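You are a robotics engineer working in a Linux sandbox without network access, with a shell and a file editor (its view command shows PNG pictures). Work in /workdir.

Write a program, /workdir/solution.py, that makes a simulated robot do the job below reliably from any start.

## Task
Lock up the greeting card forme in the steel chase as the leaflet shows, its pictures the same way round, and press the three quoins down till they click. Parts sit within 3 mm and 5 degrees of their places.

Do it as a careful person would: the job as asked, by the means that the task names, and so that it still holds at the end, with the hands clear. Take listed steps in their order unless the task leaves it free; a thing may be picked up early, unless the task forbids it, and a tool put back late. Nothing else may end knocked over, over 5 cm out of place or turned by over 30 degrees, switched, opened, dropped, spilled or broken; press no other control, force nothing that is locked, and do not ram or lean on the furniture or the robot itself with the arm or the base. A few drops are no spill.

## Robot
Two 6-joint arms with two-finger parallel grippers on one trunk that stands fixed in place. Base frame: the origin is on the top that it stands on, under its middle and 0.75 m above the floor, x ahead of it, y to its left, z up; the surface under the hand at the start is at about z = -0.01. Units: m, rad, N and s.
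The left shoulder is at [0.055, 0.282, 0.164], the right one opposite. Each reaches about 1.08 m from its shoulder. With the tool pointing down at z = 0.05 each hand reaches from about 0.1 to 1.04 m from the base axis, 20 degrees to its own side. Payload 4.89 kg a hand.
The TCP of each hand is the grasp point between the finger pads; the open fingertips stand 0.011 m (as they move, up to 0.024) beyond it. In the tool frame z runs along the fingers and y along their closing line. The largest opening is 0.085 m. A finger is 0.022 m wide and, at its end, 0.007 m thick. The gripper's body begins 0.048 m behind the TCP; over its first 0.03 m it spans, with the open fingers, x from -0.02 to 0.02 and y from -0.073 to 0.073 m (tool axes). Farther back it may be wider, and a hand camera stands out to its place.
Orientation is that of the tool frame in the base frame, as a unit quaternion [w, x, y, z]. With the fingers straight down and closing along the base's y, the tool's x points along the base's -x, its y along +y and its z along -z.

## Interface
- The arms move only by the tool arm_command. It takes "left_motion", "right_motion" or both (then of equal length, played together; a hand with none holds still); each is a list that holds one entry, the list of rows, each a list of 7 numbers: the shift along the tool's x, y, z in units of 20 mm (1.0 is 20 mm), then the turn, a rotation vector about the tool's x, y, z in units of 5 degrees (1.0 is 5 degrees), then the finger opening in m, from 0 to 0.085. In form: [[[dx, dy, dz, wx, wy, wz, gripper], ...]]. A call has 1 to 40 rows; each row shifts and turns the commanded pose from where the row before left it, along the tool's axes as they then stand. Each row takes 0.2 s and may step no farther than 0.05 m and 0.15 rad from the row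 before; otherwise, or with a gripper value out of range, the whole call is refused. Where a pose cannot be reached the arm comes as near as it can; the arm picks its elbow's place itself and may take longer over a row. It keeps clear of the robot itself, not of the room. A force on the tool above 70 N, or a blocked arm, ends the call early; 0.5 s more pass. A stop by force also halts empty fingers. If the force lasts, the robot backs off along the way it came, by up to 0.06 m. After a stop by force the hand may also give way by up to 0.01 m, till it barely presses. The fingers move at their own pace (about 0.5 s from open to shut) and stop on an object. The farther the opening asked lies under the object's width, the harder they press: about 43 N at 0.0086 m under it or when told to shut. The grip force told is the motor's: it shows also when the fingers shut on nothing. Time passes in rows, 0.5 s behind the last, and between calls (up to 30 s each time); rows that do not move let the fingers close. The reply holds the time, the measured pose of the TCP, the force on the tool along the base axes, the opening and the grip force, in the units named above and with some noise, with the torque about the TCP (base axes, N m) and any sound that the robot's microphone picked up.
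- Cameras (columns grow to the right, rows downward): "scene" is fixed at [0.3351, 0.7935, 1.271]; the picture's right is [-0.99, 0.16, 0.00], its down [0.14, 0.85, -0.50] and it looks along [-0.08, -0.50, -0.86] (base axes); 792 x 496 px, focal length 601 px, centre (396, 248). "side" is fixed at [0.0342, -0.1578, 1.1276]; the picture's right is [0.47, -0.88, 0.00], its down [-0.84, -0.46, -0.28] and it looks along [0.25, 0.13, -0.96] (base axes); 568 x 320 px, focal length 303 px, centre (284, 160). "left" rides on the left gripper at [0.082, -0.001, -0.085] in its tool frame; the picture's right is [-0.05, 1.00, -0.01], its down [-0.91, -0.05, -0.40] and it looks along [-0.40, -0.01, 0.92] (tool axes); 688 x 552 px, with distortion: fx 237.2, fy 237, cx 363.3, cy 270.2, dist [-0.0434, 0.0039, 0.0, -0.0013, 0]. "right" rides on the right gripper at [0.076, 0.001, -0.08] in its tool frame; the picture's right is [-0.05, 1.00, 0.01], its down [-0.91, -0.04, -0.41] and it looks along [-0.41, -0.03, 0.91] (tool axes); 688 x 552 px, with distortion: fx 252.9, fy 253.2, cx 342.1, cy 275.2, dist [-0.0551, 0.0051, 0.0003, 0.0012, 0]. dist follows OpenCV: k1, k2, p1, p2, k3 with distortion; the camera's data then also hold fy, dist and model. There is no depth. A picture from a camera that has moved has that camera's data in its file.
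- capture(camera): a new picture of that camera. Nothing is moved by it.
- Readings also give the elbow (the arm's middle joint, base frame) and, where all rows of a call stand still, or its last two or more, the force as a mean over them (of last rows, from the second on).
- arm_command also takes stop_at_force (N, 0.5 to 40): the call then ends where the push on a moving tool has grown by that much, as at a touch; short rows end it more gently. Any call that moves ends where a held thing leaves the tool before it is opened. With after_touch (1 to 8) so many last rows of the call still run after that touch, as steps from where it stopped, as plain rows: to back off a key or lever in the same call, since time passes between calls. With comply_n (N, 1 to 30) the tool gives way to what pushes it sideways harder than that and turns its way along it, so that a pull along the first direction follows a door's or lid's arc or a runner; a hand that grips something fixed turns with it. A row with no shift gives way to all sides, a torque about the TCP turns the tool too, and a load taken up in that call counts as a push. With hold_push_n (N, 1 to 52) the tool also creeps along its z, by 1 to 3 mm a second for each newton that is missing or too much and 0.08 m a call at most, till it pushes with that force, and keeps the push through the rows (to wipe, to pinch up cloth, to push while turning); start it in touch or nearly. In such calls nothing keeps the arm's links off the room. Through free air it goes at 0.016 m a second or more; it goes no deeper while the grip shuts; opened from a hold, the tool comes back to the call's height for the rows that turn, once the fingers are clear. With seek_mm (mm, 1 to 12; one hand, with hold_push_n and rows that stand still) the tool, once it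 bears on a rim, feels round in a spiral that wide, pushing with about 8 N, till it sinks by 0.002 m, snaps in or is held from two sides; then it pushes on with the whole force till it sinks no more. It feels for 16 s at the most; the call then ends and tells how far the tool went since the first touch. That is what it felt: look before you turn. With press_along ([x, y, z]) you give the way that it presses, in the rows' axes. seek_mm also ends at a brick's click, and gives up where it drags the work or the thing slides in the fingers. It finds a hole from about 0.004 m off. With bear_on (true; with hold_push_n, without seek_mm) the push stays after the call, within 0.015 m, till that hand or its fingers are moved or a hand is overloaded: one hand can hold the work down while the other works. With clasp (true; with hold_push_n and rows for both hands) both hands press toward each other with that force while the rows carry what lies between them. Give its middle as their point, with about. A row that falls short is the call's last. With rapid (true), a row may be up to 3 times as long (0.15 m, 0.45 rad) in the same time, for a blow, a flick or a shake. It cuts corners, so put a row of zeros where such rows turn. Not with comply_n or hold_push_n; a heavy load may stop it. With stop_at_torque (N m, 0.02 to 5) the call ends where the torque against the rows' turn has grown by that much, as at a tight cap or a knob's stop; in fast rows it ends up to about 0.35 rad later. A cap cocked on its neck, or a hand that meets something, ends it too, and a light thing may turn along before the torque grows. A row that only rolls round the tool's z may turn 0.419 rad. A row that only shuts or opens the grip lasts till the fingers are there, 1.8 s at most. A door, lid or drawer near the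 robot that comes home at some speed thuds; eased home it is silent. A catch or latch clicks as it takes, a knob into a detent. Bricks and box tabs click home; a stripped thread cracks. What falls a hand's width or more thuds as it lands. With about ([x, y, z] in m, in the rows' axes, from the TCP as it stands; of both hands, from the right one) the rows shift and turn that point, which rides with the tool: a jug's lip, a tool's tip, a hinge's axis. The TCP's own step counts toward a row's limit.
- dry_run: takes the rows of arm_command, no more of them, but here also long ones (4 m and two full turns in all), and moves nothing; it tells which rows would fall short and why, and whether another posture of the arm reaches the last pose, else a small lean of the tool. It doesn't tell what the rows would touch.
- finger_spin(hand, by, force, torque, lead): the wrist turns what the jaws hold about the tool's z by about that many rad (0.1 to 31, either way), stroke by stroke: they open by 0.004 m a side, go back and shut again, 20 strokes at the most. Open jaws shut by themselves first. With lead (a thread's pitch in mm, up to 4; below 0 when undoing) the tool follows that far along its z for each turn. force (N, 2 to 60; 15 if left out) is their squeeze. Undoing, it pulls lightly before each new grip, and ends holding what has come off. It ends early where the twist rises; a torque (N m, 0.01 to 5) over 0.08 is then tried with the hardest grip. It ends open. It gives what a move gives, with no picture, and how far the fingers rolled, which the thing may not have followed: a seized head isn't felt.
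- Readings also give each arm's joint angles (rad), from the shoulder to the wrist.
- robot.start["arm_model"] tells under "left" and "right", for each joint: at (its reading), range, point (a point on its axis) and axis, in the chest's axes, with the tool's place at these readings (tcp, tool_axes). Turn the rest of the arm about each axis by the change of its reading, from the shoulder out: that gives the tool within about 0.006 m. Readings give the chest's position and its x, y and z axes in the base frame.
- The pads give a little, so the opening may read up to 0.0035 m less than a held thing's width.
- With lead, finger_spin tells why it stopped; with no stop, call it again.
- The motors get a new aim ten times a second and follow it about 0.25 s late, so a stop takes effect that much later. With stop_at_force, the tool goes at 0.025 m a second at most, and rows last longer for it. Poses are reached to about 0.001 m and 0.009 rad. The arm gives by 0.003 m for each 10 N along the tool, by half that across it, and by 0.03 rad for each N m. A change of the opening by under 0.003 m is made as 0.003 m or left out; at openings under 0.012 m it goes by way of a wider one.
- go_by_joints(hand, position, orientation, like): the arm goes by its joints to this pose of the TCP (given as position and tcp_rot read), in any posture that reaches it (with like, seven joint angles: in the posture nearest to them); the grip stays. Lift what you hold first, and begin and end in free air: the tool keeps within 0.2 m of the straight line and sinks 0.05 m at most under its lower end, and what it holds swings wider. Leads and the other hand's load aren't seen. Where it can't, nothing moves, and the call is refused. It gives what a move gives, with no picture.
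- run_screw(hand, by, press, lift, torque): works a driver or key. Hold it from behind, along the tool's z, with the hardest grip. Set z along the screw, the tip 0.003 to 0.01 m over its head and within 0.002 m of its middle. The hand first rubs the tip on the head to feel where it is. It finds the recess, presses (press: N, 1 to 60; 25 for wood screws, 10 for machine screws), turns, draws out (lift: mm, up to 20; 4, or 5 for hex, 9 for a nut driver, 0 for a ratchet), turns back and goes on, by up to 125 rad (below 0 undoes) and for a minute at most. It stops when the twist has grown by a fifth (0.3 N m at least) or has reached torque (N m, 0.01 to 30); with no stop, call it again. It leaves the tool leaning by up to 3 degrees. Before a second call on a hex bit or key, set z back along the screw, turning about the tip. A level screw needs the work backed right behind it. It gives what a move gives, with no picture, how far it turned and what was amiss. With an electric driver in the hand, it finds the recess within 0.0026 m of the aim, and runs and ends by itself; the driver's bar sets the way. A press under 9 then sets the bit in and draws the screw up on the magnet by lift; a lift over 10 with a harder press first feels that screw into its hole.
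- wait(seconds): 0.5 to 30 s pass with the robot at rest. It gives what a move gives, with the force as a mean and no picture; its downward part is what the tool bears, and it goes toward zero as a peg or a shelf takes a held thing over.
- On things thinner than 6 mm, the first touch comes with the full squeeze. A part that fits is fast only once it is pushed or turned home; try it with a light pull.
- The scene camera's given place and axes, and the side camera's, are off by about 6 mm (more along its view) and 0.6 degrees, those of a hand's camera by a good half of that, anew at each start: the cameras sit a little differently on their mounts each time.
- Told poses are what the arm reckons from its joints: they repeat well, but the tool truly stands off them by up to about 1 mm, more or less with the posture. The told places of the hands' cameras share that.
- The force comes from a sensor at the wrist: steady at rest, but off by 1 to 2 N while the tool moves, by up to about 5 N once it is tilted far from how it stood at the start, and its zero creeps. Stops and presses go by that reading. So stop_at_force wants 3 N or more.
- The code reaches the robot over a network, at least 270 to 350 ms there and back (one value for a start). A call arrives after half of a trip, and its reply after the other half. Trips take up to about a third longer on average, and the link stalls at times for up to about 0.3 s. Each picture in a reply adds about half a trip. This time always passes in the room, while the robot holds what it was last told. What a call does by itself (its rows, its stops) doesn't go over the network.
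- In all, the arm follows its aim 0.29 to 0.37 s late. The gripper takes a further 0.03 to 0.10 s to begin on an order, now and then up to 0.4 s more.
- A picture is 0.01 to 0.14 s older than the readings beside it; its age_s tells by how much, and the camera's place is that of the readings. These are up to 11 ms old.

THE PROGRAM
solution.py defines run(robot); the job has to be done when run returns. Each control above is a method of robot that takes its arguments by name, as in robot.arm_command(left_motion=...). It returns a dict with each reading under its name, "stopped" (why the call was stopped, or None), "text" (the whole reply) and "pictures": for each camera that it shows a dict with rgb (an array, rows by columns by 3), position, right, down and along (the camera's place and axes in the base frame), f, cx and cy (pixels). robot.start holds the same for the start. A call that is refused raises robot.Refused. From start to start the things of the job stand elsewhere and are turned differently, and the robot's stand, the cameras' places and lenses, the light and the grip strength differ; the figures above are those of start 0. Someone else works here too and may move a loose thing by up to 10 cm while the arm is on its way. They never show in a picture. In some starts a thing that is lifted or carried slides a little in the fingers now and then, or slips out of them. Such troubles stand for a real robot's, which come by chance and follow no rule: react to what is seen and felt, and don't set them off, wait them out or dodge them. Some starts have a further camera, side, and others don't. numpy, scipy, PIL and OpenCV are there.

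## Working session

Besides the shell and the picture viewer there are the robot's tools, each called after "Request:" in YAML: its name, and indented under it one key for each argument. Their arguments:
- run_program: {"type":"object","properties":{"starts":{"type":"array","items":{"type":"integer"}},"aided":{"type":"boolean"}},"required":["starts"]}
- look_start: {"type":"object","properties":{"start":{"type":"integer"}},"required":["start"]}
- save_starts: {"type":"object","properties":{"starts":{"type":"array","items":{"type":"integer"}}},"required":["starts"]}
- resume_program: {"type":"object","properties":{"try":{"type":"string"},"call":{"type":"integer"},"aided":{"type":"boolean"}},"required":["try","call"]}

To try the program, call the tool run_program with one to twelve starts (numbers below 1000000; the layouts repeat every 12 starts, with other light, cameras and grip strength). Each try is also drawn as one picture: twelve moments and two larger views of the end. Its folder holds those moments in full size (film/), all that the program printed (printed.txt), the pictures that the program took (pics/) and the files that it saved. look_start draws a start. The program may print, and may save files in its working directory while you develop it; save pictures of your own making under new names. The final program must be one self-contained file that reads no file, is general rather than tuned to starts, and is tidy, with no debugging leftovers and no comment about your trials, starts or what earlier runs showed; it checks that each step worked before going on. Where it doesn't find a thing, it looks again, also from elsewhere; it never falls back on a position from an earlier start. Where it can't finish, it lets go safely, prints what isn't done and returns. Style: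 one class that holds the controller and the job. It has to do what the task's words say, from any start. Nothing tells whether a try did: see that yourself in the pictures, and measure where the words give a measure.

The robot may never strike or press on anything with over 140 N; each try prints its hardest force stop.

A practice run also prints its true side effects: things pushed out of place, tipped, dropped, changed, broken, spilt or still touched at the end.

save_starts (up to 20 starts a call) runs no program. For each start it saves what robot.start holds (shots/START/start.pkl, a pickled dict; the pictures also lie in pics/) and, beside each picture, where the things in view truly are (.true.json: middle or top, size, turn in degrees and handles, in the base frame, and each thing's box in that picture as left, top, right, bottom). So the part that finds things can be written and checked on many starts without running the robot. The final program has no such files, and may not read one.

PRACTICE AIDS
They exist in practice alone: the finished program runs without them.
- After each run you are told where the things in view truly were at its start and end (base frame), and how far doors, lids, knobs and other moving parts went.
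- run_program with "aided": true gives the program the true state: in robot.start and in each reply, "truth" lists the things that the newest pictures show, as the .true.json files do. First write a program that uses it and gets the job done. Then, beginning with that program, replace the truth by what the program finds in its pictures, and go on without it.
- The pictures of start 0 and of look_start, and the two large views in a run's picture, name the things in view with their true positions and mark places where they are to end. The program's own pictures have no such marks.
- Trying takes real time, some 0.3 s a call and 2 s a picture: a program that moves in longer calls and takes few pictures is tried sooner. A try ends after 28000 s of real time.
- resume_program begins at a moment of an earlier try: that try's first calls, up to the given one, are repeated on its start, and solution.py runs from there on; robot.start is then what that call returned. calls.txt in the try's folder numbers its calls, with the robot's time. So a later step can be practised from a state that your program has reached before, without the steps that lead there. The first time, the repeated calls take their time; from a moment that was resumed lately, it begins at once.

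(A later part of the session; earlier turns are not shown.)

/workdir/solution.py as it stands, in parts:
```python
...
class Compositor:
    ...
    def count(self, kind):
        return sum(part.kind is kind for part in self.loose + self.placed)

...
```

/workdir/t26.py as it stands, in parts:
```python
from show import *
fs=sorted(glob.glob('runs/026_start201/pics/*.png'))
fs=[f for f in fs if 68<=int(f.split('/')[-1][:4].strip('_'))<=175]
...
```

Request:
run_program:
  starts: [500,501,502,503,504,505,506,507,508,509,510,511]

```text
start 500: the program ran to its end; ended at 1325 s after 471 calls; force stops 0; side effects: none; picture: runs/057_start500/film.png
truly, at the start (base frame, m): long wooden stick middle [0.045, -0.109, 0.0], turned -144.0 degrees; copper lantern die middle [0.411, -0.286, 0.004], turned 171.0 degrees; green spacer middle [0.322, -0.441, 0.001], turned -85.0 degrees; big brass die middle [0.374, -0.582, 0.004], turned 26.0 degrees; green spacer middle [0.407, -0.349, 0.001], turned -168.0 degrees; copper lantern die middle [0.392, -0.144, 0.004], turned 5.0 degrees; long wooden stick middle [0.164, 0.082, 0.0], turned -33.0 degrees; black quad middle [0.098, -0.306, 0.001], turned 165.0 degrees; long brass die middle [0.339, -0.351, 0.004], turned 142.0 degrees; small coin die middle [0.207, -0.364, 0.004], turned 123.0 degrees; black quad middle [0.229, -0.437, 0.001], turned -169.0 degrees; long wooden stick middle [0.271, 0.133, 0.0], turned 94.0 degrees; dark side stick middle [0.173, -0.199, 0.0], turned -173.0 degrees; red spring quoin middle [0.226, 0.344, 0.002], turned -108.0 degrees; red spring quoin middle [0.463, 0.045, 0.002], turned 59.0 degrees; blue spring quoin middle [0.346, 0.119, 0.002], turned -174.0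 degrees
truly, at the end (base frame, m): long wooden stick middle [0.246, -0.131, 0.005], turned -85.0 degrees; copper lantern die middle [0.321, -0.187, 0.008], turned -85.0 degrees; green spacer middle [0.318, -0.162, 0.006], turned -85.0 degrees; big brass die middle [0.315, -0.124, 0.008], turned -85.0 degrees; green spacer middle [0.311, -0.085, 0.006], turned 95.0 degrees; copper lantern die middle [0.309, -0.061, 0.008], turned -85.0 degrees; long wooden stick middle [0.284, -0.127, 0.005], turned -85.0 degrees; black quad middle [0.272, -0.198, 0.006], turned 95.0 degrees; long brass die middle [0.264, -0.117, 0.008], turned -85.0 degrees; small coin die middle [0.269, -0.175, 0.008], turned 95.0 degrees; black quad middle [0.259, -0.06, 0.006], turned -175.0 degrees; long wooden stick middle [0.345, -0.121, 0.005], turned 95.0 degrees; dark side stick middle [0.303, -0.215, 0.005], turned -85.0 degrees; red spring quoin middle [0.228, -0.177, 0.006], turned -84.0 degrees; red spring quoin middle [0.22, -0.093, 0.006], turned -84.0 degrees; blue spring quoin middle [0.305, -0.236, 0.006], turned 95.0 degrees
The forme is locked up and its quoins have clicked.

start 501: the program ran to its end; ended at 1252 s after 464 calls; force stops 0; side effects: none; picture: runs/057_start501/film.png
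truly, at the start (base frame, m): long wooden stick middle [0.479, 0.3, 0.0], turned -4.0 degrees; copper lantern die middle [0.183, -0.356, 0.003], turned -121.0 degrees; green spacer middle [0.53, -0.253, 0.001], turned -173.0 degrees; big brass die middle [0.151, -0.223, 0.003], turned -91.0 degrees; green spacer middle [0.325, 0.154, 0.001], turned -123.0 degrees; copper lantern die middle [0.307, -0.221, 0.003], turned -109.0 degrees; long wooden stick middle [0.337, 0.458, 0.0], turned 142.0 degrees; black quad middle [0.325, 0.244, 0.001], turned -167.0 degrees; long brass die middle [0.354, -0.3, 0.003], turned 177.0 degrees; small coin die middle [0.12, 0.043, 0.003], turned 28.0 degrees; black quad middle [0.235, 0.101, 0.001], turned 124.0 degrees; long wooden stick middle [0.446, 0.169, 0.0], turned -68.0 degrees; dark side stick middle [0.196, 0.297, 0.0], turned 155.0 degrees; red spring quoin middle [0.376, -0.418, 0.001], turned 132.0 degrees; red spring quoin middle [0.478, -0.185, 0.001], turned 94.0 degrees; blue spring quoin middle [0.201, -0.432, 0.001], turned -161.0 degrees
truly, at the end (base frame, m): long wooden stick middle [0.36, -0.02, 0.005], turned -91.0 degrees; copper lantern die middle [0.327, -0.084, 0.008], turned -91.0 degrees; green spacer middle [0.328, -0.058, 0.006], turned 89.0 degrees; big brass die middle [0.328, -0.019, 0.008], turned -91.0 degrees; green spacer middle [0.329, 0.02, 0.006], turned 89.0 degrees; copper lantern die middle [0.329, 0.046, 0.008], turned -91.0 degrees; long wooden stick middle [0.258, -0.019, 0.005], turned 89.0 degrees; black quad middle [0.278, 0.052, 0.006], turned 179.0 degrees; long brass die middle [0.277, -0.007, 0.008], turned -91.0 degrees; small coin die middle [0.277, -0.066, 0.008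], turned -1.0 degrees; black quad middle [0.277, -0.09, 0.006], turned -1.0 degrees; long wooden stick middle [0.297, -0.019, 0.005], turned -91.0 degrees; dark side stick middle [0.307, -0.11, 0.005], turned 89.0 degrees; red spring quoin middle [0.234, -0.064, 0.006], turned 89.0 degrees; red spring quoin middle [0.235, 0.023, 0.006], turned 89.0 degrees; blue spring quoin middle [0.307, -0.132, 0.006], turned -91.0 degrees
The forme is locked up and its quoins have clicked.

start 502: the program ran to its end; ended at 1248 s after 452 calls; force stops 0; side effects: none; picture: runs/057_start502/film.png
truly, at the start (base frame, m): long wooden stick middle [0.185, 0.271, 0.006], turned -117.0 degrees; copper lantern die middle [0.401, -0.177, 0.009], turned -152.0 degrees; green spacer middle [0.235, 0.46, 0.007], turned 62.0 degrees; big brass die middle [0.392, 0.272, 0.009], turned 125.0 degrees; green spacer middle [0.394, 0.009, 0.007], turned 25.0 degrees; copper lantern die middle [0.252, -0.164, 0.009], turned 179.0 degrees; long wooden stick middle [0.485, 0.432, 0.006], turned 76.0 degrees; black quad middle [0.349, -0.141, 0.007], turned 57.0 degrees; long brass die middle [0.053, 0.28, 0.009], turned 95.0 degrees; small coin die middle [0.163, -0.143, 0.009], turned -166.0 degrees; black quad middle [0.309, -0.331, 0.007], turned 7.0 degrees; long wooden stick middle [0.435, 0.172, 0.006], turned 68.0 degrees; dark side stick middle [0.43, -0.071, 0.006], turned 107.0 degrees; red spring quoin middle [0.097, 0.079, 0.007], turned -82.0 degrees; red spring quoin middle [0.061, -0.164, 0.007], turned 8.0 degrees; blue spring quoin middle [0.296, 0.352, 0.007], turned 19.0 degrees
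truly, at the end (base frame, m): long wooden stick middle [0.239, 0.068, 0.011], turned -88.0 degrees; copper lantern die middle [0.314, 0.004, 0.014], turned -88.0 degrees; green spacer middle [0.313, 0.03, 0.012], turned -88.0 degrees; big brass die middle [0.312, 0.071, 0.014], turned -88.0 degrees; green spacer middle [0.311, 0.112, 0.012], turned -88.0 degrees; copper lantern die middle [0.31, 0.139, 0.014], turned -88.0 degrees; long wooden stick middle [0.345, 0.071, 0.011], turned -88.0 degrees; black quad middle [0.257, 0.143, 0.012], turned 2.0 degrees; long brass die middle [0.259, 0.082, 0.014], turned -88.0 degrees; small coin die middle [0.26, 0.02, 0.014], turned -178.0 degrees; black quad middle [0.261, -0.005, 0.012], turned 2.0 degrees; long wooden stick middle [0.279, 0.07, 0.011], turned -88.0 degrees; dark side stick middle [0.293, -0.025, 0.011], turned -88.0 degrees; red spring quoin middle [0.213, 0.111, 0.012], turned -88.0 degrees; red spring quoin middle [0.216, 0.02, 0.012], turned -88.0 degrees; blue spring quoin middle [0.294, -0.048, 0.012], turned 92.0 degrees
The forme is locked up and its quoins have clicked.

start 503: the program ran to its end; ended at 1270 s after 462 calls; force stops 0; side effects: none; picture: runs/057_start503/film.png
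truly, at the start (base frame, m): long wooden stick middle [0.352, 0.212, 0.003], turned -162.0 degrees; copper lantern die middle [0.146, 0.232, 0.006], turned 118.0 degrees; green spacer middle [0.108, -0.255, 0.004], turned 77.0 degrees; big brass die middle [0.442, -0.327, 0.006], turned -40.0 degrees; green spacer middle [0.197, -0.256, 0.004], turned -82.0 degrees; copper lantern die middle [0.301, -0.559, 0.006], turned -132.0 degrees; long wooden stick middle [0.343, 0.082, 0.003], turned -97.0 degrees; black quad middle [0.439, -0.103, 0.004], turned -119.0 degrees; long brass die middle [0.516, -0.276, 0.006], turned 72.0 degrees; small coin die middle [0.286, -0.274, 0.006], turned 179.0 degrees; black quad middle [0.344, -0.482, 0.004], turned -135.0 degrees; long wooden stick middle [0.165, 0.013, 0.003], turned 96.0 degrees; dark side stick middle [0.109, -0.11, 0.003], turned -17.0 degrees; red spring quoin middle [0.195, 0.144, 0.004], turned 48.0 degrees; red spring quoin middle [0.416, -0.206, 0.004], turned -107.0 degrees; blue spring quoin middle [0.434, 0.315, 0.004], turned 110.0 degrees
truly, at the end (base frame, m): long wooden stick middle [0.357, -0.095, 0.007], turned 97.0 degrees; copper lantern die middle [0.32, -0.036, 0.01], turned -83.0 degrees; green spacer middle [0.323, -0.06, 0.008], turned -83.0 degrees; big brass die middle [0.327, -0.098, 0.01], turned -83.0 degrees; green spacer middle [0.332, -0.136, 0.008], turned -83.0 degrees; copper lantern die middle [0.334, -0.161, 0.01], turned -83.0 degrees; long wooden stick middle [0.259, -0.107, 0.007], turned 97.0 degrees; black quad middle [0.27, -0.036, 0.008], turned -173.0 degrees; long brass die middle [0.277, -0.093, 0.01], turned -83.0 degrees; small coin die middle [0.283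, -0.15, 0.01], turned 97.0 degrees; black quad middle [0.286, -0.172, 0.008], turned -173.0 degrees; long wooden stick middle [0.297, -0.102, 0.007], turned 97.0 degrees; dark side stick middle [0.318, -0.188, 0.007], turned -83.0 degrees; red spring quoin middle [0.242, -0.153, 0.009], turned -83.0 degrees; red spring quoin middle [0.232, -0.069, 0.009], turned 96.0 degrees; blue spring quoin middle [0.32, -0.21, 0.009], turned 97.0 degrees
The forme is locked up and its quoins have clicked.

start 504: the program ran to its end; ended at 1253 s after 471 calls; force stops 0; side effects: none; picture: runs/057_start504/film.png
truly, at the start (base frame, m): long wooden stick middle [0.185, 0.17, -0.001], turned 83.0 degrees; copper lantern die middle [0.237, -0.478, 0.002], turned -96.0 degrees; green spacer middle [0.459, -0.072, 0.0], turned 102.0 degrees; big brass die middle [0.296, -0.325, 0.002], turned -115.0 degrees; green spacer middle [0.229, 0.246, 0.0], turned 175.0 degrees; copper lantern die middle [0.375, -0.179, 0.002], turned -116.0 degrees; long wooden stick middle [0.444, 0.071, -0.001], turned -60.0 degrees; black quad middle [0.339, -0.368, 0.0], turned 80.0 degrees; long brass die middle [0.296, -0.216, 0.002], turned 149.0 degrees; small coin die middle [0.101, -0.001, 0.002], turned -111.0 degrees; black quad middle [0.195, -0.329, 0.0], turned -17.0 degrees; long wooden stick middle [0.226, 0.461, -0.001], turned -82.0 degrees; dark side stick middle [0.5, 0.323, -0.001], turned -74.0 degrees; red spring quoin middle [0.462, -0.325, 0.0], turned -135.0 degrees; red spring quoin middle [0.186, 0.298, 0.0], turned 2.0 degrees; blue spring quoin middle [0.488, -0.26, 0.0], turned 118.0 degrees
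truly, at the end (base frame, m): long wooden stick middle [0.369, 0.016, 0.004], turned -82.0 degrees; copper lantern die middle [0.347, -0.054, 0.007], turned -82.0 degrees; green spacer middle [0.343, -0.028, 0.005], turned 98.0 degrees; big brass die middle [0.337, 0.012, 0.007], turned -82.0 degrees; green spacer middle [0.331, 0.053, 0.005], turned 98.0 degrees; copper lantern die middle [0.328, 0.079, 0.007], turned -82.0 degrees; long wooden stick middle [0.305, 0.007, 0.004], turned -82.0 degrees; black quad middle [0.295, -0.068, 0.005], turned -82.0 degrees; long brass die middle [0.283, 0.017, 0.007], turned -82.0 degrees; small coin die middle [0.292, -0.044, 0.007], turned -172.0 degrees; black quad middle [0.274, 0.077, 0.005], turned -82.0 degrees; long wooden stick middle [0.265, 0.001, 0.004], turned 98.0 degrees; dark side stick middle [0.33, -0.085, 0.004], turned -82.0 degrees; red spring quoin middle [0.235, 0.04, 0.005], turned 98.0 degrees; red spring quoin middle [0.248, -0.049, 0.005], turned -82.0 degrees; blue spring quoin middle [0.333, -0.107, 0.005], turned 98.0 degrees
The forme is locked up and its quoins have clicked.

start 505: the program ran to its end; ended at 1336 s after 506 calls; force stops 0; side effects: none; picture: runs/057_start505/film.png
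truly, at the start (base frame, m): long wooden stick middle [0.242, -0.389, -0.001], turned 91.0 degrees; copper lantern die middle [0.402, -0.236, 0.002], turned 64.0 degrees; green spacer middle [0.133, -0.31, 0.0], turned 150.0 degrees; big brass die middle [0.004, -0.192, 0.002], turned 82.0 degrees; green spacer middle [-0.073, -0.347, 0.0], turned 118.0 degrees; copper lantern die middle [0.165, -0.361, 0.002], turned -126.0 degrees; long wooden stick middle [0.125, 0.011, -0.001], turned 64.0 degrees; black quad middle [0.349, 0.091, 0.0], turned 62.0 degrees; long brass die middle [0.511, 0.254, 0.002], turned 3.0 degrees; small coin die middle [0.15, 0.141, 0.002], turned 78.0 degrees; black quad middle [0.076, -0.107, 0.0], turned 119.0 degrees; long wooden stick middle [0.545, 0.128, -0.001], turned -168.0 degrees; dark side stick middle [0.261, 0.126, -0.001], turned 151.0 degrees; red spring quoin middle [0.249, 0.289, 0.0], turned 76.0 degrees; red spring quoin middle [0.362, -0.293, 0.0], turned 18.0 degrees; blue spring quoin middle [0.084, -0.193, 0.0], turned -13.0 degrees
truly, at the end (base frame, m): long wooden stick middle [0.297, -0.127, 0.004], turned 75.0 degrees; copper lantern die middle [0.283, -0.058, 0.007], turned -105.0 degrees; green spacer middle [0.277, -0.082, 0.005], turned 75.0 degrees; big brass die middle [0.267, -0.119, 0.007], turned -105.0 degrees; green spacer middle [0.257, -0.156, 0.005], turned 75.0 degrees; copper lantern die middle [0.251, -0.179, 0.007], turned -105.0 degrees; long wooden stick middle [0.201, -0.102, 0.004], turned 75.0 degrees; black quad middle [0.237, -0.04, 0.005], turned -15.0 degrees; long brass die middle [0.222, -0.095, 0.007], turned -105.0 degrees; small coin die middle [0.208, -0.151, 0.007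], turned 75.0 degrees; black quad middle [0.202, -0.173, 0.005], turned 75.0 degrees; long wooden stick middle [0.238, -0.111, 0.004], turned 75.0 degrees; dark side stick middle [0.226, -0.2, 0.004], turned 75.0 degrees; red spring quoin middle [0.168, -0.139, 0.005], turned -105.0 degrees; red spring quoin middle [0.189, -0.057, 0.005], turned -105.0 degrees; blue spring quoin middle [0.22, -0.22, 0.005], turned -105.0 degrees
The forme is locked up and its quoins have clicked.

start 506: the program ran to its end; ended at 1238 s after 465 calls; force stops 0; side effects: none; picture: runs/057_start506/film.png
truly, at the start (base frame, m): long wooden stick middle [0.203, 0.23, 0.002], turned -68.0 degrees; copper lantern die middle [0.226, 0.4, 0.005], turned 102.0 degrees; green spacer middle [0.313, -0.276, 0.003], turned 49.0 degrees; big brass die middle [0.108, -0.298, 0.005], turned -53.0 degrees; green spacer middle [0.362, -0.217, 0.003], turned 68.0 degrees; copper lantern die middle [0.256, -0.202, 0.005], turned -119.0 degrees; long wooden stick middle [0.389, 0.181, 0.002], turned 166.0 degrees; black quad middle [0.15, 0.371, 0.003], turned 103.0 degrees; long brass die middle [0.075, -0.176, 0.005], turned 144.0 degrees; small coin die middle [0.333, -0.456, 0.005], turned 158.0 degrees; black quad middle [0.387, -0.153, 0.003], turned 144.0 degrees; long wooden stick middle [0.345, 0.403, 0.002], turned 41.0 degrees; dark side stick middle [0.254, 0.263, 0.002], turned -1.0 degrees; red spring quoin middle [0.065, 0.276, 0.003], turned 50.0 degrees; red spring quoin middle [0.382, 0.106, 0.003], turned -93.0 degrees; blue spring quoin middle [0.418, -0.022, 0.003], turned 84.0 degrees
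truly, at the end (base frame, m): long wooden stick middle [0.338, 0.015, 0.007], turned -84.0 degrees; copper lantern die middle [0.315, -0.051, 0.01], turned -84.0 degrees; green spacer middle [0.304, 0.051, 0.008], turned -84.0 degrees; big brass die middle [0.308, 0.013, 0.01], turned -84.0 degrees; green spacer middle [0.312, -0.026, 0.008], turned -84.0 degrees; copper lantern die middle [0.301, 0.076, 0.01], turned -84.0 degrees; long wooden stick middle [0.277, 0.009, 0.007], turned 96.0 degrees; black quad middle [0.266, -0.062, 0.008], turned 96.0 degrees; long brass die middle [0.257, 0.018, 0.01], turned -84.0 degrees; small coin die middle [0.263, -0.039, 0.01], turned -174.0 degrees; black quad middle [0.251, 0.076, 0.008], turned 96.0 degrees; long wooden stick middle [0.239, 0.005, 0.007], turned -84.0 degrees; dark side stick middle [0.298, -0.078, 0.007], turned -84.0 degrees; red spring quoin middle [0.222, -0.042, 0.008], turned -84.0 degrees; red spring quoin middle [0.213, 0.043, 0.008], turned -84.0 degrees; blue spring quoin middle [0.3, -0.1, 0.008], turned -84.0 degrees
The forme is locked up and its quoins have clicked.

start 507: the program ran to its end; ended at 1315 s after 470 calls; force stops 0; side effects: none; picture: runs/057_start507/film.png
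truly, at the start (base frame, m): long wooden stick middle [0.406, 0.143, 0.002], turned -111.0 degrees; copper lantern die middle [0.22, -0.321, 0.005], turned -1.0 degrees; green spacer middle [0.45, 0.046, 0.003], turned 22.0 degrees; big brass die middle [-0.001, -0.229, 0.005], turned 74.0 degrees; green spacer middle [0.328, 0.026, 0.003], turned -61.0 degrees; copper lantern die middle [0.363, -0.292, 0.005], turned 130.0 degrees; long wooden stick middle [0.172, 0.288, 0.002], turned -158.0 degrees; black quad middle [0.329, -0.402, 0.003], turned 130.0 degrees; long brass die middle [0.263, -0.489, 0.005], turned 103.0 degrees; small coin die middle [0.448, -0.508, 0.005], turned -50.0 degrees; black quad middle [0.312, 0.36, 0.003], turned -145.0 degrees; long wooden stick middle [0.432, 0.321, 0.002], turned 111.0 degrees; dark side stick middle [0.154, -0.017, 0.002], turned -44.0 degrees; red spring quoin middle [0.154, -0.494, 0.003], turned -158.0 degrees; red spring quoin middle [0.2, 0.178, 0.003], turned 87.0 degrees; blue spring quoin middle [0.139, -0.168, 0.003], turned -27.0 degrees
truly, at the end (base frame, m): long wooden stick middle [0.248, -0.111, 0.007], turned 89.0 degrees; copper lantern die middle [0.315, -0.175, 0.01], turned -91.0 degrees; green spacer middle [0.316, -0.15, 0.008], turned -91.0 degrees; big brass die middle [0.316, -0.112, 0.01], turned -91.0 degrees; green spacer middle [0.317, -0.074, 0.008], turned -91.0 degrees; copper lantern die middle [0.318, -0.049, 0.01], turned -91.0 degrees; long wooden stick middle [0.347, -0.113, 0.007], turned 89.0 degrees; black quad middle [0.266, -0.18, 0.008], turned 89.0 degrees; long brass die middle [0.267, -0.1, 0.01], turned -91.0 degrees; small coin die middle [0.266, -0.157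, 0.01], turned -91.0 degrees; black quad middle [0.269, -0.042, 0.008], turned 179.0 degrees; long wooden stick middle [0.286, -0.112, 0.007], turned 89.0 degrees; dark side stick middle [0.295, -0.2, 0.007], turned 89.0 degrees; red spring quoin middle [0.225, -0.155, 0.008], turned -91.0 degrees; red spring quoin middle [0.227, -0.07, 0.008], turned -92.0 degrees; blue spring quoin middle [0.294, -0.221, 0.008], turned -91.0 degrees
The forme is locked up and its quoins have clicked.

start 508: the program ran to its end; ended at 1501 s after 552 calls; force stops 0; side effects: none; picture: runs/057_start508/film.png
truly, at the start (base frame, m): long wooden stick middle [0.307, 0.357, 0.007], turned 108.0 degrees; copper lantern die middle [0.334, -0.328, 0.01], turned -111.0 degrees; green spacer middle [0.473, 0.12, 0.008], turned -55.0 degrees; big brass die middle [0.371, -0.086, 0.01], turned 42.0 degrees; green spacer middle [0.397, 0.258, 0.008], turned -23.0 degrees; copper lantern die middle [0.267, -0.203, 0.01], turned 74.0 degrees; long wooden stick middle [0.407, 0.568, 0.007], turned -15.0 degrees; black quad middle [0.491, 0.416, 0.008], turned -36.0 degrees; long brass die middle [0.467, 0.066, 0.01], turned -168.0 degrees; small coin die middle [0.037, -0.112, 0.01], turned -129.0 degrees; black quad middle [0.305, -0.068, 0.008], turned 87.0 degrees; long wooden stick middle [0.093, 0.239, 0.007], turned 77.0 degrees; dark side stick middle [0.251, -0.116, 0.007], turned 80.0 degrees; red spring quoin middle [0.552, 0.199, 0.008], turned 86.0 degrees; red spring quoin middle [0.376, -0.198, 0.008], turned 170.0 degrees; blue spring quoin middle [0.187, 0.189, 0.008], turned 7.0 degrees
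truly, at the end (base frame, m): long wooden stick middle [0.369, 0.097, 0.011], turned 78.0 degrees; copper lantern die middle [0.325, 0.04, 0.015], turned -102.0 degrees; green spacer middle [0.33, 0.065, 0.012], turned -102.0 degrees; big brass die middle [0.338, 0.104, 0.015], turned -102.0 degrees; green spacer middle [0.346, 0.142, 0.012], turned -102.0 degrees; copper lantern die middle [0.351, 0.167, 0.015], turned -102.0 degrees; long wooden stick middle [0.307, 0.11, 0.011], turned -102.0 degrees; black quad middle [0.303, 0.184, 0.012], turned 78.0 degrees; long brass die middle [0.29, 0.126, 0.015], turned -102.0 degrees; small coin die middle [0.278, 0.067, 0.015], turned -102.0 degrees; black quad middle [0.273, 0.044, 0.012], turned -12.0 degrees; long wooden stick middle [0.269, 0.118, 0.011], turned 78.0 degrees; dark side stick middle [0.299, 0.018, 0.011], turned -102.0 degrees; red spring quoin middle [0.254, 0.163, 0.013], turned -102.0 degrees; red spring quoin middle [0.236, 0.077, 0.013], turned 78.0 degrees; blue spring quoin middle [0.295, -0.004, 0.013], turned -102.0 degrees
The forme is locked up and its quoins have clicked.

start 509: the program ran to its end; ended at 1324 s after 481 calls; force stops 0; side effects: none; picture: runs/057_start509/film.png
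truly, at the start (base frame, m): long wooden stick middle [0.261, 0.172, 0.004], turned -95.0 degrees; copper lantern die middle [0.373, -0.293, 0.007], turned 100.0 degrees; green spacer middle [0.221, -0.296, 0.005], turned -11.0 degrees; big brass die middle [0.279, -0.242, 0.007], turned -5.0 degrees; green spacer middle [0.125, 0.18, 0.005], turned 116.0 degrees; copper lantern die middle [0.331, 0.305, 0.007], turned -180.0 degrees; long wooden stick middle [0.181, 0.305, 0.004], turned 98.0 degrees; black quad middle [0.204, -0.422, 0.005], turned 139.0 degrees; long brass die middle [0.02, -0.214, 0.007], turned -8.0 degrees; small coin die middle [0.516, -0.025, 0.007], turned -36.0 degrees; black quad middle [0.394, -0.104, 0.005], turned 160.0 degrees; long wooden stick middle [0.408, 0.128, 0.004], turned -32.0 degrees; dark side stick middle [0.186, -0.021, 0.004], turned -166.0 degrees; red spring quoin middle [0.4, -0.483, 0.005], turned -148.0 degrees; red spring quoin middle [0.132, -0.13, 0.005], turned 77.0 degrees; blue spring quoin middle [0.479, -0.055, 0.005], turned -124.0 degrees
truly, at the end (base frame, m): long wooden stick middle [0.266, -0.041, 0.008], turned 82.0 degrees; copper lantern die middle [0.324, -0.11, 0.011], turned -97.0 degrees; green spacer middle [0.327, -0.086, 0.009], turned -97.0 degrees; big brass die middle [0.332, -0.049, 0.011], turned -97.0 degrees; green spacer middle [0.337, -0.012, 0.009], turned 83.0 degrees; copper lantern die middle [0.34, 0.012, 0.011], turned -97.0 degrees; long wooden stick middle [0.361, -0.053, 0.008], turned 83.0 degrees; black quad middle [0.276, -0.109, 0.009], turned -97.0 degrees; long brass die middle [0.286, -0.032, 0.011], turned -97.0 degrees; small coin die middle [0.279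, -0.087, 0.011], turned -7.0 degrees; black quad middle [0.293, 0.023, 0.009], turned 83.0 degrees; long wooden stick middle [0.303, -0.046, 0.008], turned -97.0 degrees; dark side stick middle [0.302, -0.132, 0.008], turned -97.0 degrees; red spring quoin middle [0.239, -0.081, 0.01], turned 83.0 degrees; red spring quoin middle [0.25, 0.001, 0.01], turned -97.0 degrees; blue spring quoin middle [0.299, -0.152, 0.01], turned 83.0 degrees
The forme is locked up and its quoins have clicked.

start 510: the program ran to its end; ended at 1322 s after 492 calls; force stops 0; side effects: none; picture: runs/057_start510/film.png
truly, at the start (base frame, m): long wooden stick middle [0.15, -0.093, -0.001], turned -106.0 degrees; copper lantern die middle [0.134, 0.185, 0.002], turned 176.0 degrees; green spacer middle [0.278, -0.285, 0.0], turned 120.0 degrees; big brass die middle [0.35, -0.456, 0.002], turned -37.0 degrees; green spacer middle [0.204, -0.268, 0.0], turned 96.0 degrees; copper lantern die middle [0.319, 0.156, 0.002], turned 115.0 degrees; long wooden stick middle [0.415, 0.285, -0.001], turned -93.0 degrees; black quad middle [0.463, -0.097, 0.0], turned -116.0 degrees; long brass die middle [0.37, -0.227, 0.002], turned 68.0 degrees; small coin die middle [0.447, -0.347, 0.002], turned -107.0 degrees; black quad middle [0.465, -0.202, 0.0], turned 14.0 degrees; long wooden stick middle [0.332, 0.349, -0.001], turned -53.0 degrees; dark side stick middle [0.456, 0.071, -0.001], turned 163.0 degrees; red spring quoin middle [0.441, -0.022, 0.0], turned 174.0 degrees; red spring quoin middle [0.457, -0.405, 0.0], turned -67.0 degrees; blue spring quoin middle [0.41, 0.14, 0.0], turned -95.0 degrees
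truly, at the end (base frame, m): long wooden stick middle [0.307, -0.033, 0.003], turned -87.0 degrees; copper lantern die middle [0.341, -0.093, 0.006], turned -87.0 degrees; green spacer middle [0.335, 0.006, 0.004], turned 93.0 degrees; big brass die middle [0.337, -0.031, 0.006], turned -87.0 degrees; green spacer middle [0.339, -0.069, 0.004], turned 93.0 degrees; copper lantern die middle [0.334, 0.031, 0.006], turned -87.0 degrees; long wooden stick middle [0.269, -0.036, 0.003], turned 93.0 degrees; black quad middle [0.285, 0.034, 0.004], turned -177.0 degrees; long brass die middle [0.288, -0.023, 0.006], turned -87.0 degrees; small coin die middle [0.291, -0.079, 0.006], turned -87.0 degrees; black quad middle [0.292, -0.102, 0.004], turned 3.0 degrees; long wooden stick middle [0.367, -0.03, 0.003], turned -87.0 degrees; dark side stick middle [0.322, -0.12, 0.003], turned 93.0 degrees; red spring quoin middle [0.246, 0.003, 0.004], turned 93.0 degrees; red spring quoin middle [0.25, -0.08, 0.004], turned -87.0 degrees; blue spring quoin middle [0.324, -0.141, 0.004], turned -87.0 degrees
The forme is locked up and its quoins have clicked.

start 511: the program ran to its end; ended at 1288 s after 486 calls; force stops 0; side effects: none; picture: runs/057_start511/film.png
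truly, at the start (base frame, m): long wooden stick middle [0.342, 0.251, -0.001], turned 85.0 degrees; copper lantern die middle [0.117, 0.101, 0.002], turned 92.0 degrees; green spacer middle [0.138, -0.113, 0.0], turned 33.0 degrees; big brass die middle [0.092, 0.295, 0.002], turned -129.0 degrees; green spacer middle [0.03, 0.193, 0.0], turned 12.0 degrees; copper lantern die middle [0.241, -0.518, 0.002], turned -28.0 degrees; long wooden stick middle [0.185, 0.243, -0.001], turned -98.0 degrees; black quad middle [0.186, -0.328, 0.0], turned 144.0 degrees; long brass die middle [0.225, 0.154, 0.002], turned 88.0 degrees; small coin die middle [0.237, -0.399, 0.002], turned -149.0 degrees; black quad middle [0.392, 0.039, 0.0], turned 136.0 degrees; long wooden stick middle [0.448, 0.224, -0.001], turned 131.0 degrees; dark side stick middle [0.363, -0.207, -0.001], turned 121.0 degrees; red spring quoin middle [0.318, -0.307, 0.0], turned 113.0 degrees; red spring quoin middle [0.249, 0.282, 0.0], turned -61.0 degrees; blue spring quoin middle [0.182, -0.207, 0.0], turned -92.0 degrees
truly, at the end (base frame, m): long wooden stick middle [0.327, -0.033, 0.004], turned -91.0 degrees; copper lantern die middle [0.295, -0.097, 0.007], turned -91.0 degrees; green spacer middle [0.296, 0.008, 0.005], turned -91.0 degrees; big brass die middle [0.295, -0.032, 0.007], turned -91.0 degrees; green spacer middle [0.295, -0.072, 0.005], turned -91.0 degrees; copper lantern die middle [0.296, 0.033, 0.007], turned -91.0 degrees; long wooden stick middle [0.225, -0.032, 0.004], turned -91.0 degrees; black quad middle [0.243, -0.103, 0.005], turned -1.0 degrees; long brass die middle [0.244, -0.02, 0.007], turned -91.0 degrees; small coin die middle [0.244, -0.079, 0.007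], turned 179.0 degrees; black quad middle [0.245, 0.04, 0.005], turned 89.0 degrees; long wooden stick middle [0.264, -0.032, 0.004], turned 89.0 degrees; dark side stick middle [0.274, -0.124, 0.004], turned 89.0 degrees; red spring quoin middle [0.201, -0.078, 0.005], turned 90.0 degrees; red spring quoin middle [0.202, 0.01, 0.005], turned -90.0 degrees; blue spring quoin middle [0.274, -0.146, 0.005], turned 89.0 degrees
The forme is locked up and its quoins have clicked.
```

```bash
cd /workdir && cmp solution.py runs/057_start511/solution.py && echo same-file; python - <<'E'
import glob,re,cv2,numpy as np
def bursts(d):
    s=''.join('c' if 'capture' in l else 'a' for l in open(d+'/calls.txt'))
    return [(m.start()+1,m.group().count('c')) for m in re.finditer(r'c(?:a{1,2}c){4,}',s) if m.start()>55]
for run in ('040','057'):
    print(run,{d[-3:]:bursts(d) for d in sorted(glob.glob(f'runs/{run}_*'))})
T=[]
for d in sorted(glob.glob('runs/057_*')):
    P=sorted(glob.glob(d+'/pics/*.png')+glob.glob(d+'/pics/*.jpg'))
    im=cv2.imread(P[-2]); h,w=im.shape[:2]; im=im[h//2-190:h//2+190,w//2-190:w//2+210].copy()
    cv2.putText(im,d[-3:],(5,25),0,0.9,(0,0,255),2); T.append(im)
print(len(P),P[-2])
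cv2.imwrite('pics/final_ends.png',np.vstack([np.hstack(T[i:i+4]) for i in (0,4,8)]))
E
```

```text
same-file
040 {'400': [(357, 5), (423, 6)], '401': [(358, 5)], '402': [(125, 7), (290, 7), (353, 8), (374, 5), (392, 5), (457, 8), (536, 5)], '403': [(294, 8)], '404': [(195, 8), (286, 6), (394, 5), (422, 8), (445, 8)], '405': [(125, 6), (141, 8), (400, 5)], '406': [(357, 5), (426, 5)], '407': [(277, 6), (386, 7)], '408': [(375, 5)], '409': [(144, 7), (185, 8), (376, 8), (410, 6), (426, 8)], '410': [(397, 5), (423, 8)], '411': [(80, 6), (305, 6), (405, 8)]}
057 {'500': [(328, 6), (364, 7), (397, 5)], '501': [(356, 5)], '502': [(354, 5)], '503': [(265, 6), (369, 5)], '504': [(195, 5), (367, 5)], '505': [(197, 7), (223, 7), (354, 10), (414, 5)], '506': [(384, 5)], '507': [], '508': [(82, 13), (156, 8), (275, 8), (295, 8), (331, 6), (387, 7)], '509': [(347, 12), (389, 5), (407, 7)], '510': [(211, 9), (389, 6)], '511': [(284, 7)]}
85 runs/057_start511/pics/533_left.png
```

View /workdir/runs/057_start508/film.png

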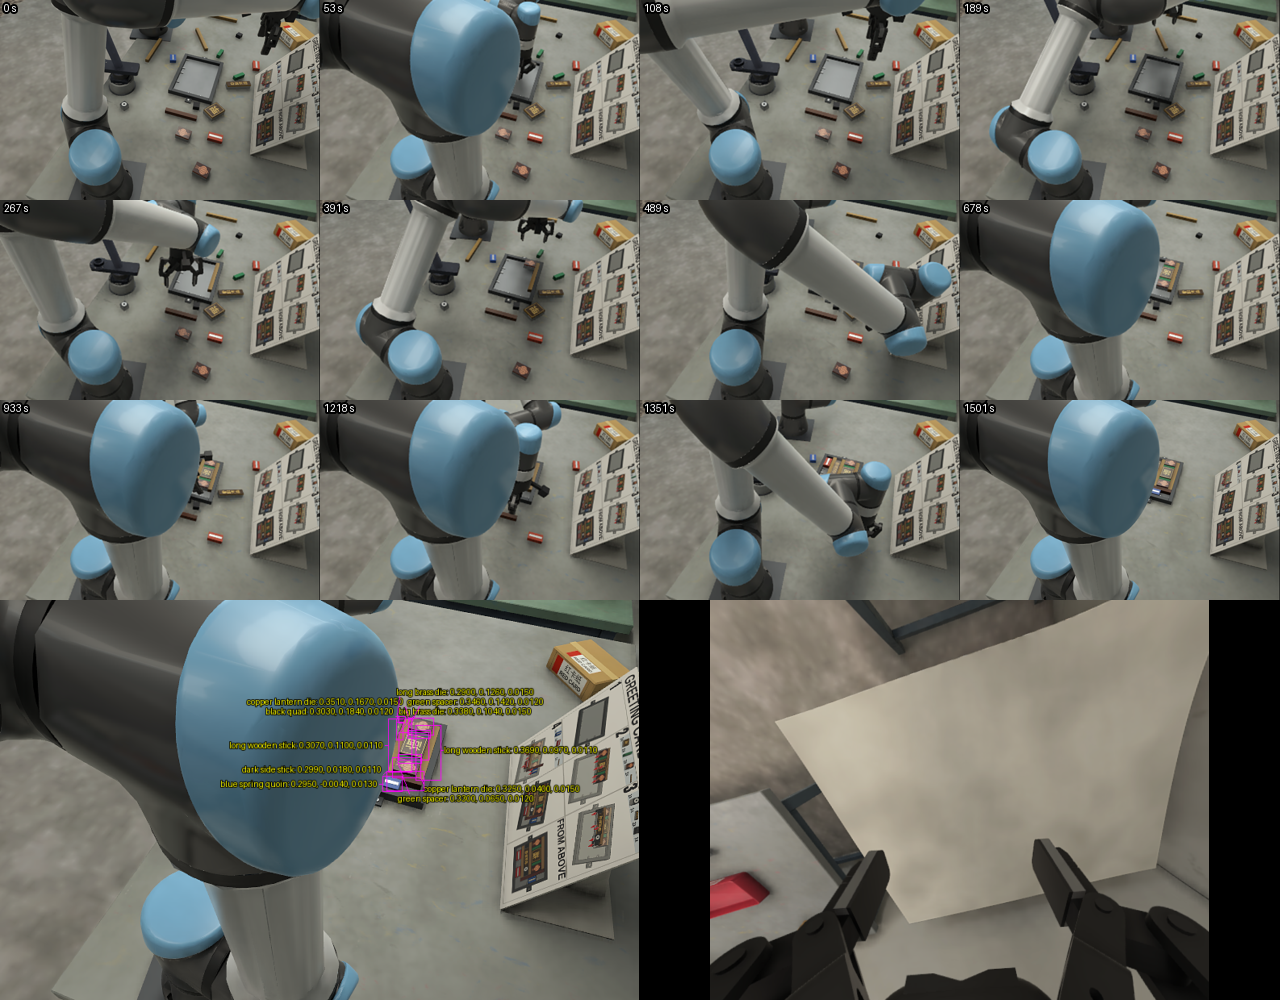

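View /workdir/pics/final_ends.png

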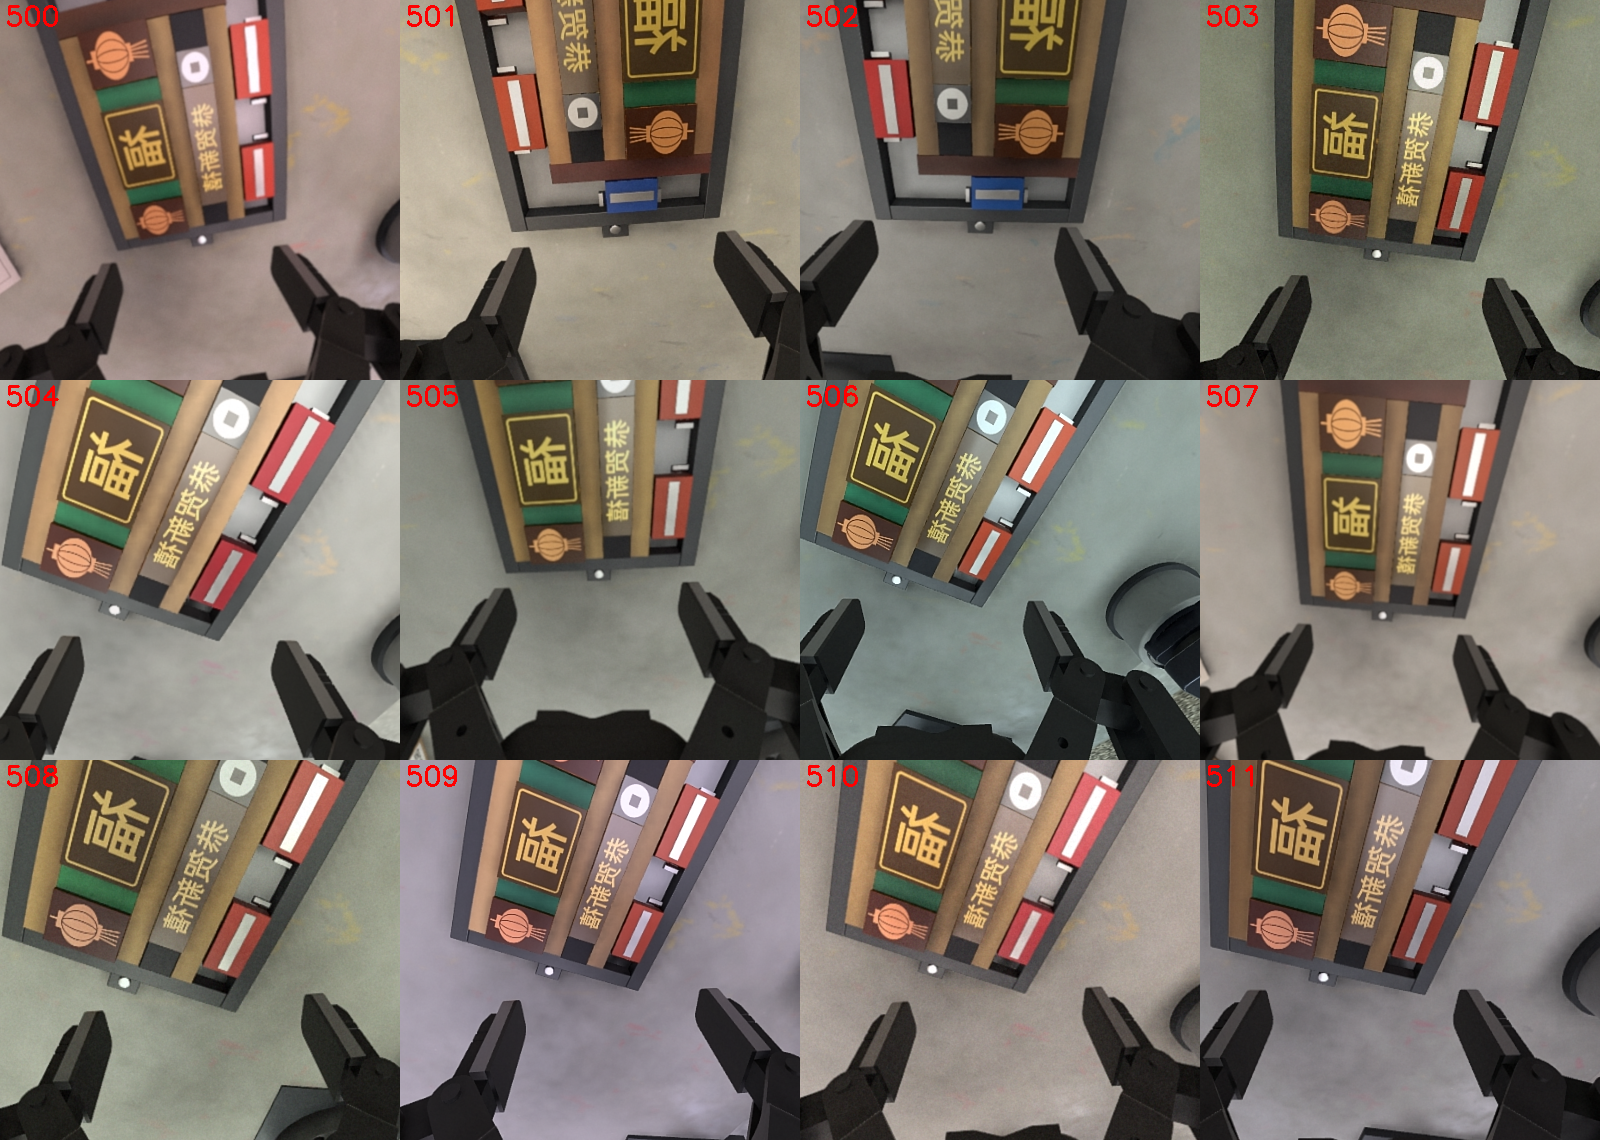

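```bash
cd /workdir && python - <<'E'
import numpy as np, solution as S
# true end middles (mm) as reported for tries 500-511, in the report's order
K='stick lantern spacer big spacer lantern stick quad long coin quad stick side red red blue'.split()
N={'long stick':'stick','lantern die':'lantern','green spacer':'spacer','big die':'big','black quad':'quad','long die':'long','coin die':'coin','side stick':'side','red quoin':'red','blue quoin':'blue'}
D={500:'246 -131 321 -187 318 -162 315 -124 311 -85 309 -61 284 -127 272 -198 264 -117 269 -175 259 -60 345 -121 303 -215 228 -177 220 -93 305 -236',
501:'360 -20 327 -84 328 -58 328 -19 329 20 329 46 258 -19 278 52 277 -7 277 -66 277 -90 297 -19 307 -110 234 -64 235 23 307 -132',
502:'239 68 314 4 313 30 312 71 311 112 310 139 345 71 257 143 259 82 260 20 261 -5 279 70 293 -25 213 111 216 20 294 -48',
503:'357 -95 320 -36 323 -60 327 -98 332 -136 334 -161 259 -107 270 -36 277 -93 283 -150 286 -172 297 -102 318 -188 242 -153 232 -69 320 -210',
504:'369 16 347 -54 343 -28 337 12 331 53 328 79 305 7 295 -68 283 17 292 -44 274 77 265 1 330 -85 235 40 248 -49 333 -107',
505:'297 -127 283 -58 277 -82 267 -119 257 -156 251 -179 201 -102 237 -40 222 -95 208 -151 202 -173 238 -111 226 -200 168 -139 189 -57 220 -220',
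506:'338 15 315 -51 304 51 308 13 312 -26 301 76 277 9 266 -62 257 18 263 -39 251 76 239 5 298 -78 222 -42 213 43 300 -100',
507:'248 -111 315 -175 316 -150 316 -112 317 -74 318 -49 347 -113 266 -180 267 -100 266 -157 269 -42 286 -112 295 -200 225 -155 227 -70 294 -221',
508:'369 97 325 40 330 65 338 104 346 142 351 167 307 110 303 184 290 126 278 67 273 44 269 118 299 18 254 163 236 77 295 -4',
509:'266 -41 324 -110 327 -86 332 -49 337 -12 340 12 361 -53 276 -109 286 -32 279 -87 293 23 303 -46 302 -132 239 -81 250 1 299 -152',
510:'307 -33 341 -93 335 6 337 -31 339 -69 334 31 269 -36 285 34 288 -23 291 -79 292 -102 367 -30 322 -120 246 3 250 -80 324 -141',
511:'327 -33 295 -97 296 8 295 -32 295 -72 296 33 225 -32 243 -103 244 -20 244 -79 245 40 264 -32 274 -124 201 -78 202 10 274 -146'}
M=np.array([-t-1j*l for _,l,t in S.FORME]); MK=[N[k.name] for k,_,_ in S.FORME]
for s,t in D.items():
    v=np.array(t.split(),float); P=v[::2]+1j*v[1::2]
    u=['big','long','coin','side','blue']; c=np.polyfit([M[MK.index(k)] for k in u],[P[K.index(k)] for k in u],1)
    j=[min((i for i in range(16) if MK[i]==k),key=lambda i:abs(np.polyval(c,M[i])-p)) for k,p in zip(K,P)]
    c=np.polyfit(M[j],P,1); print(s,len(set(j)),'places, worst off the pattern %.1f mm'%abs(np.polyval(c,M[j])-P).max())
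E
```

```text
500 16 places, worst off the pattern 1.0 mm
501 16 places, worst off the pattern 1.0 mm
502 16 places, worst off the pattern 1.3 mm
503 16 places, worst off the pattern 1.0 mm
504 16 places, worst off the pattern 1.0 mm
505 16 places, worst off the pattern 1.2 mm
506 16 places, worst off the pattern 0.9 mm
507 16 places, worst off the pattern 0.9 mm
508 16 places, worst off the pattern 1.4 mm
509 16 places, worst off the pattern 1.0 mm
510 16 places, worst off the pattern 1.0 mm
511 16 places, worst off the pattern 1.2 mm
```

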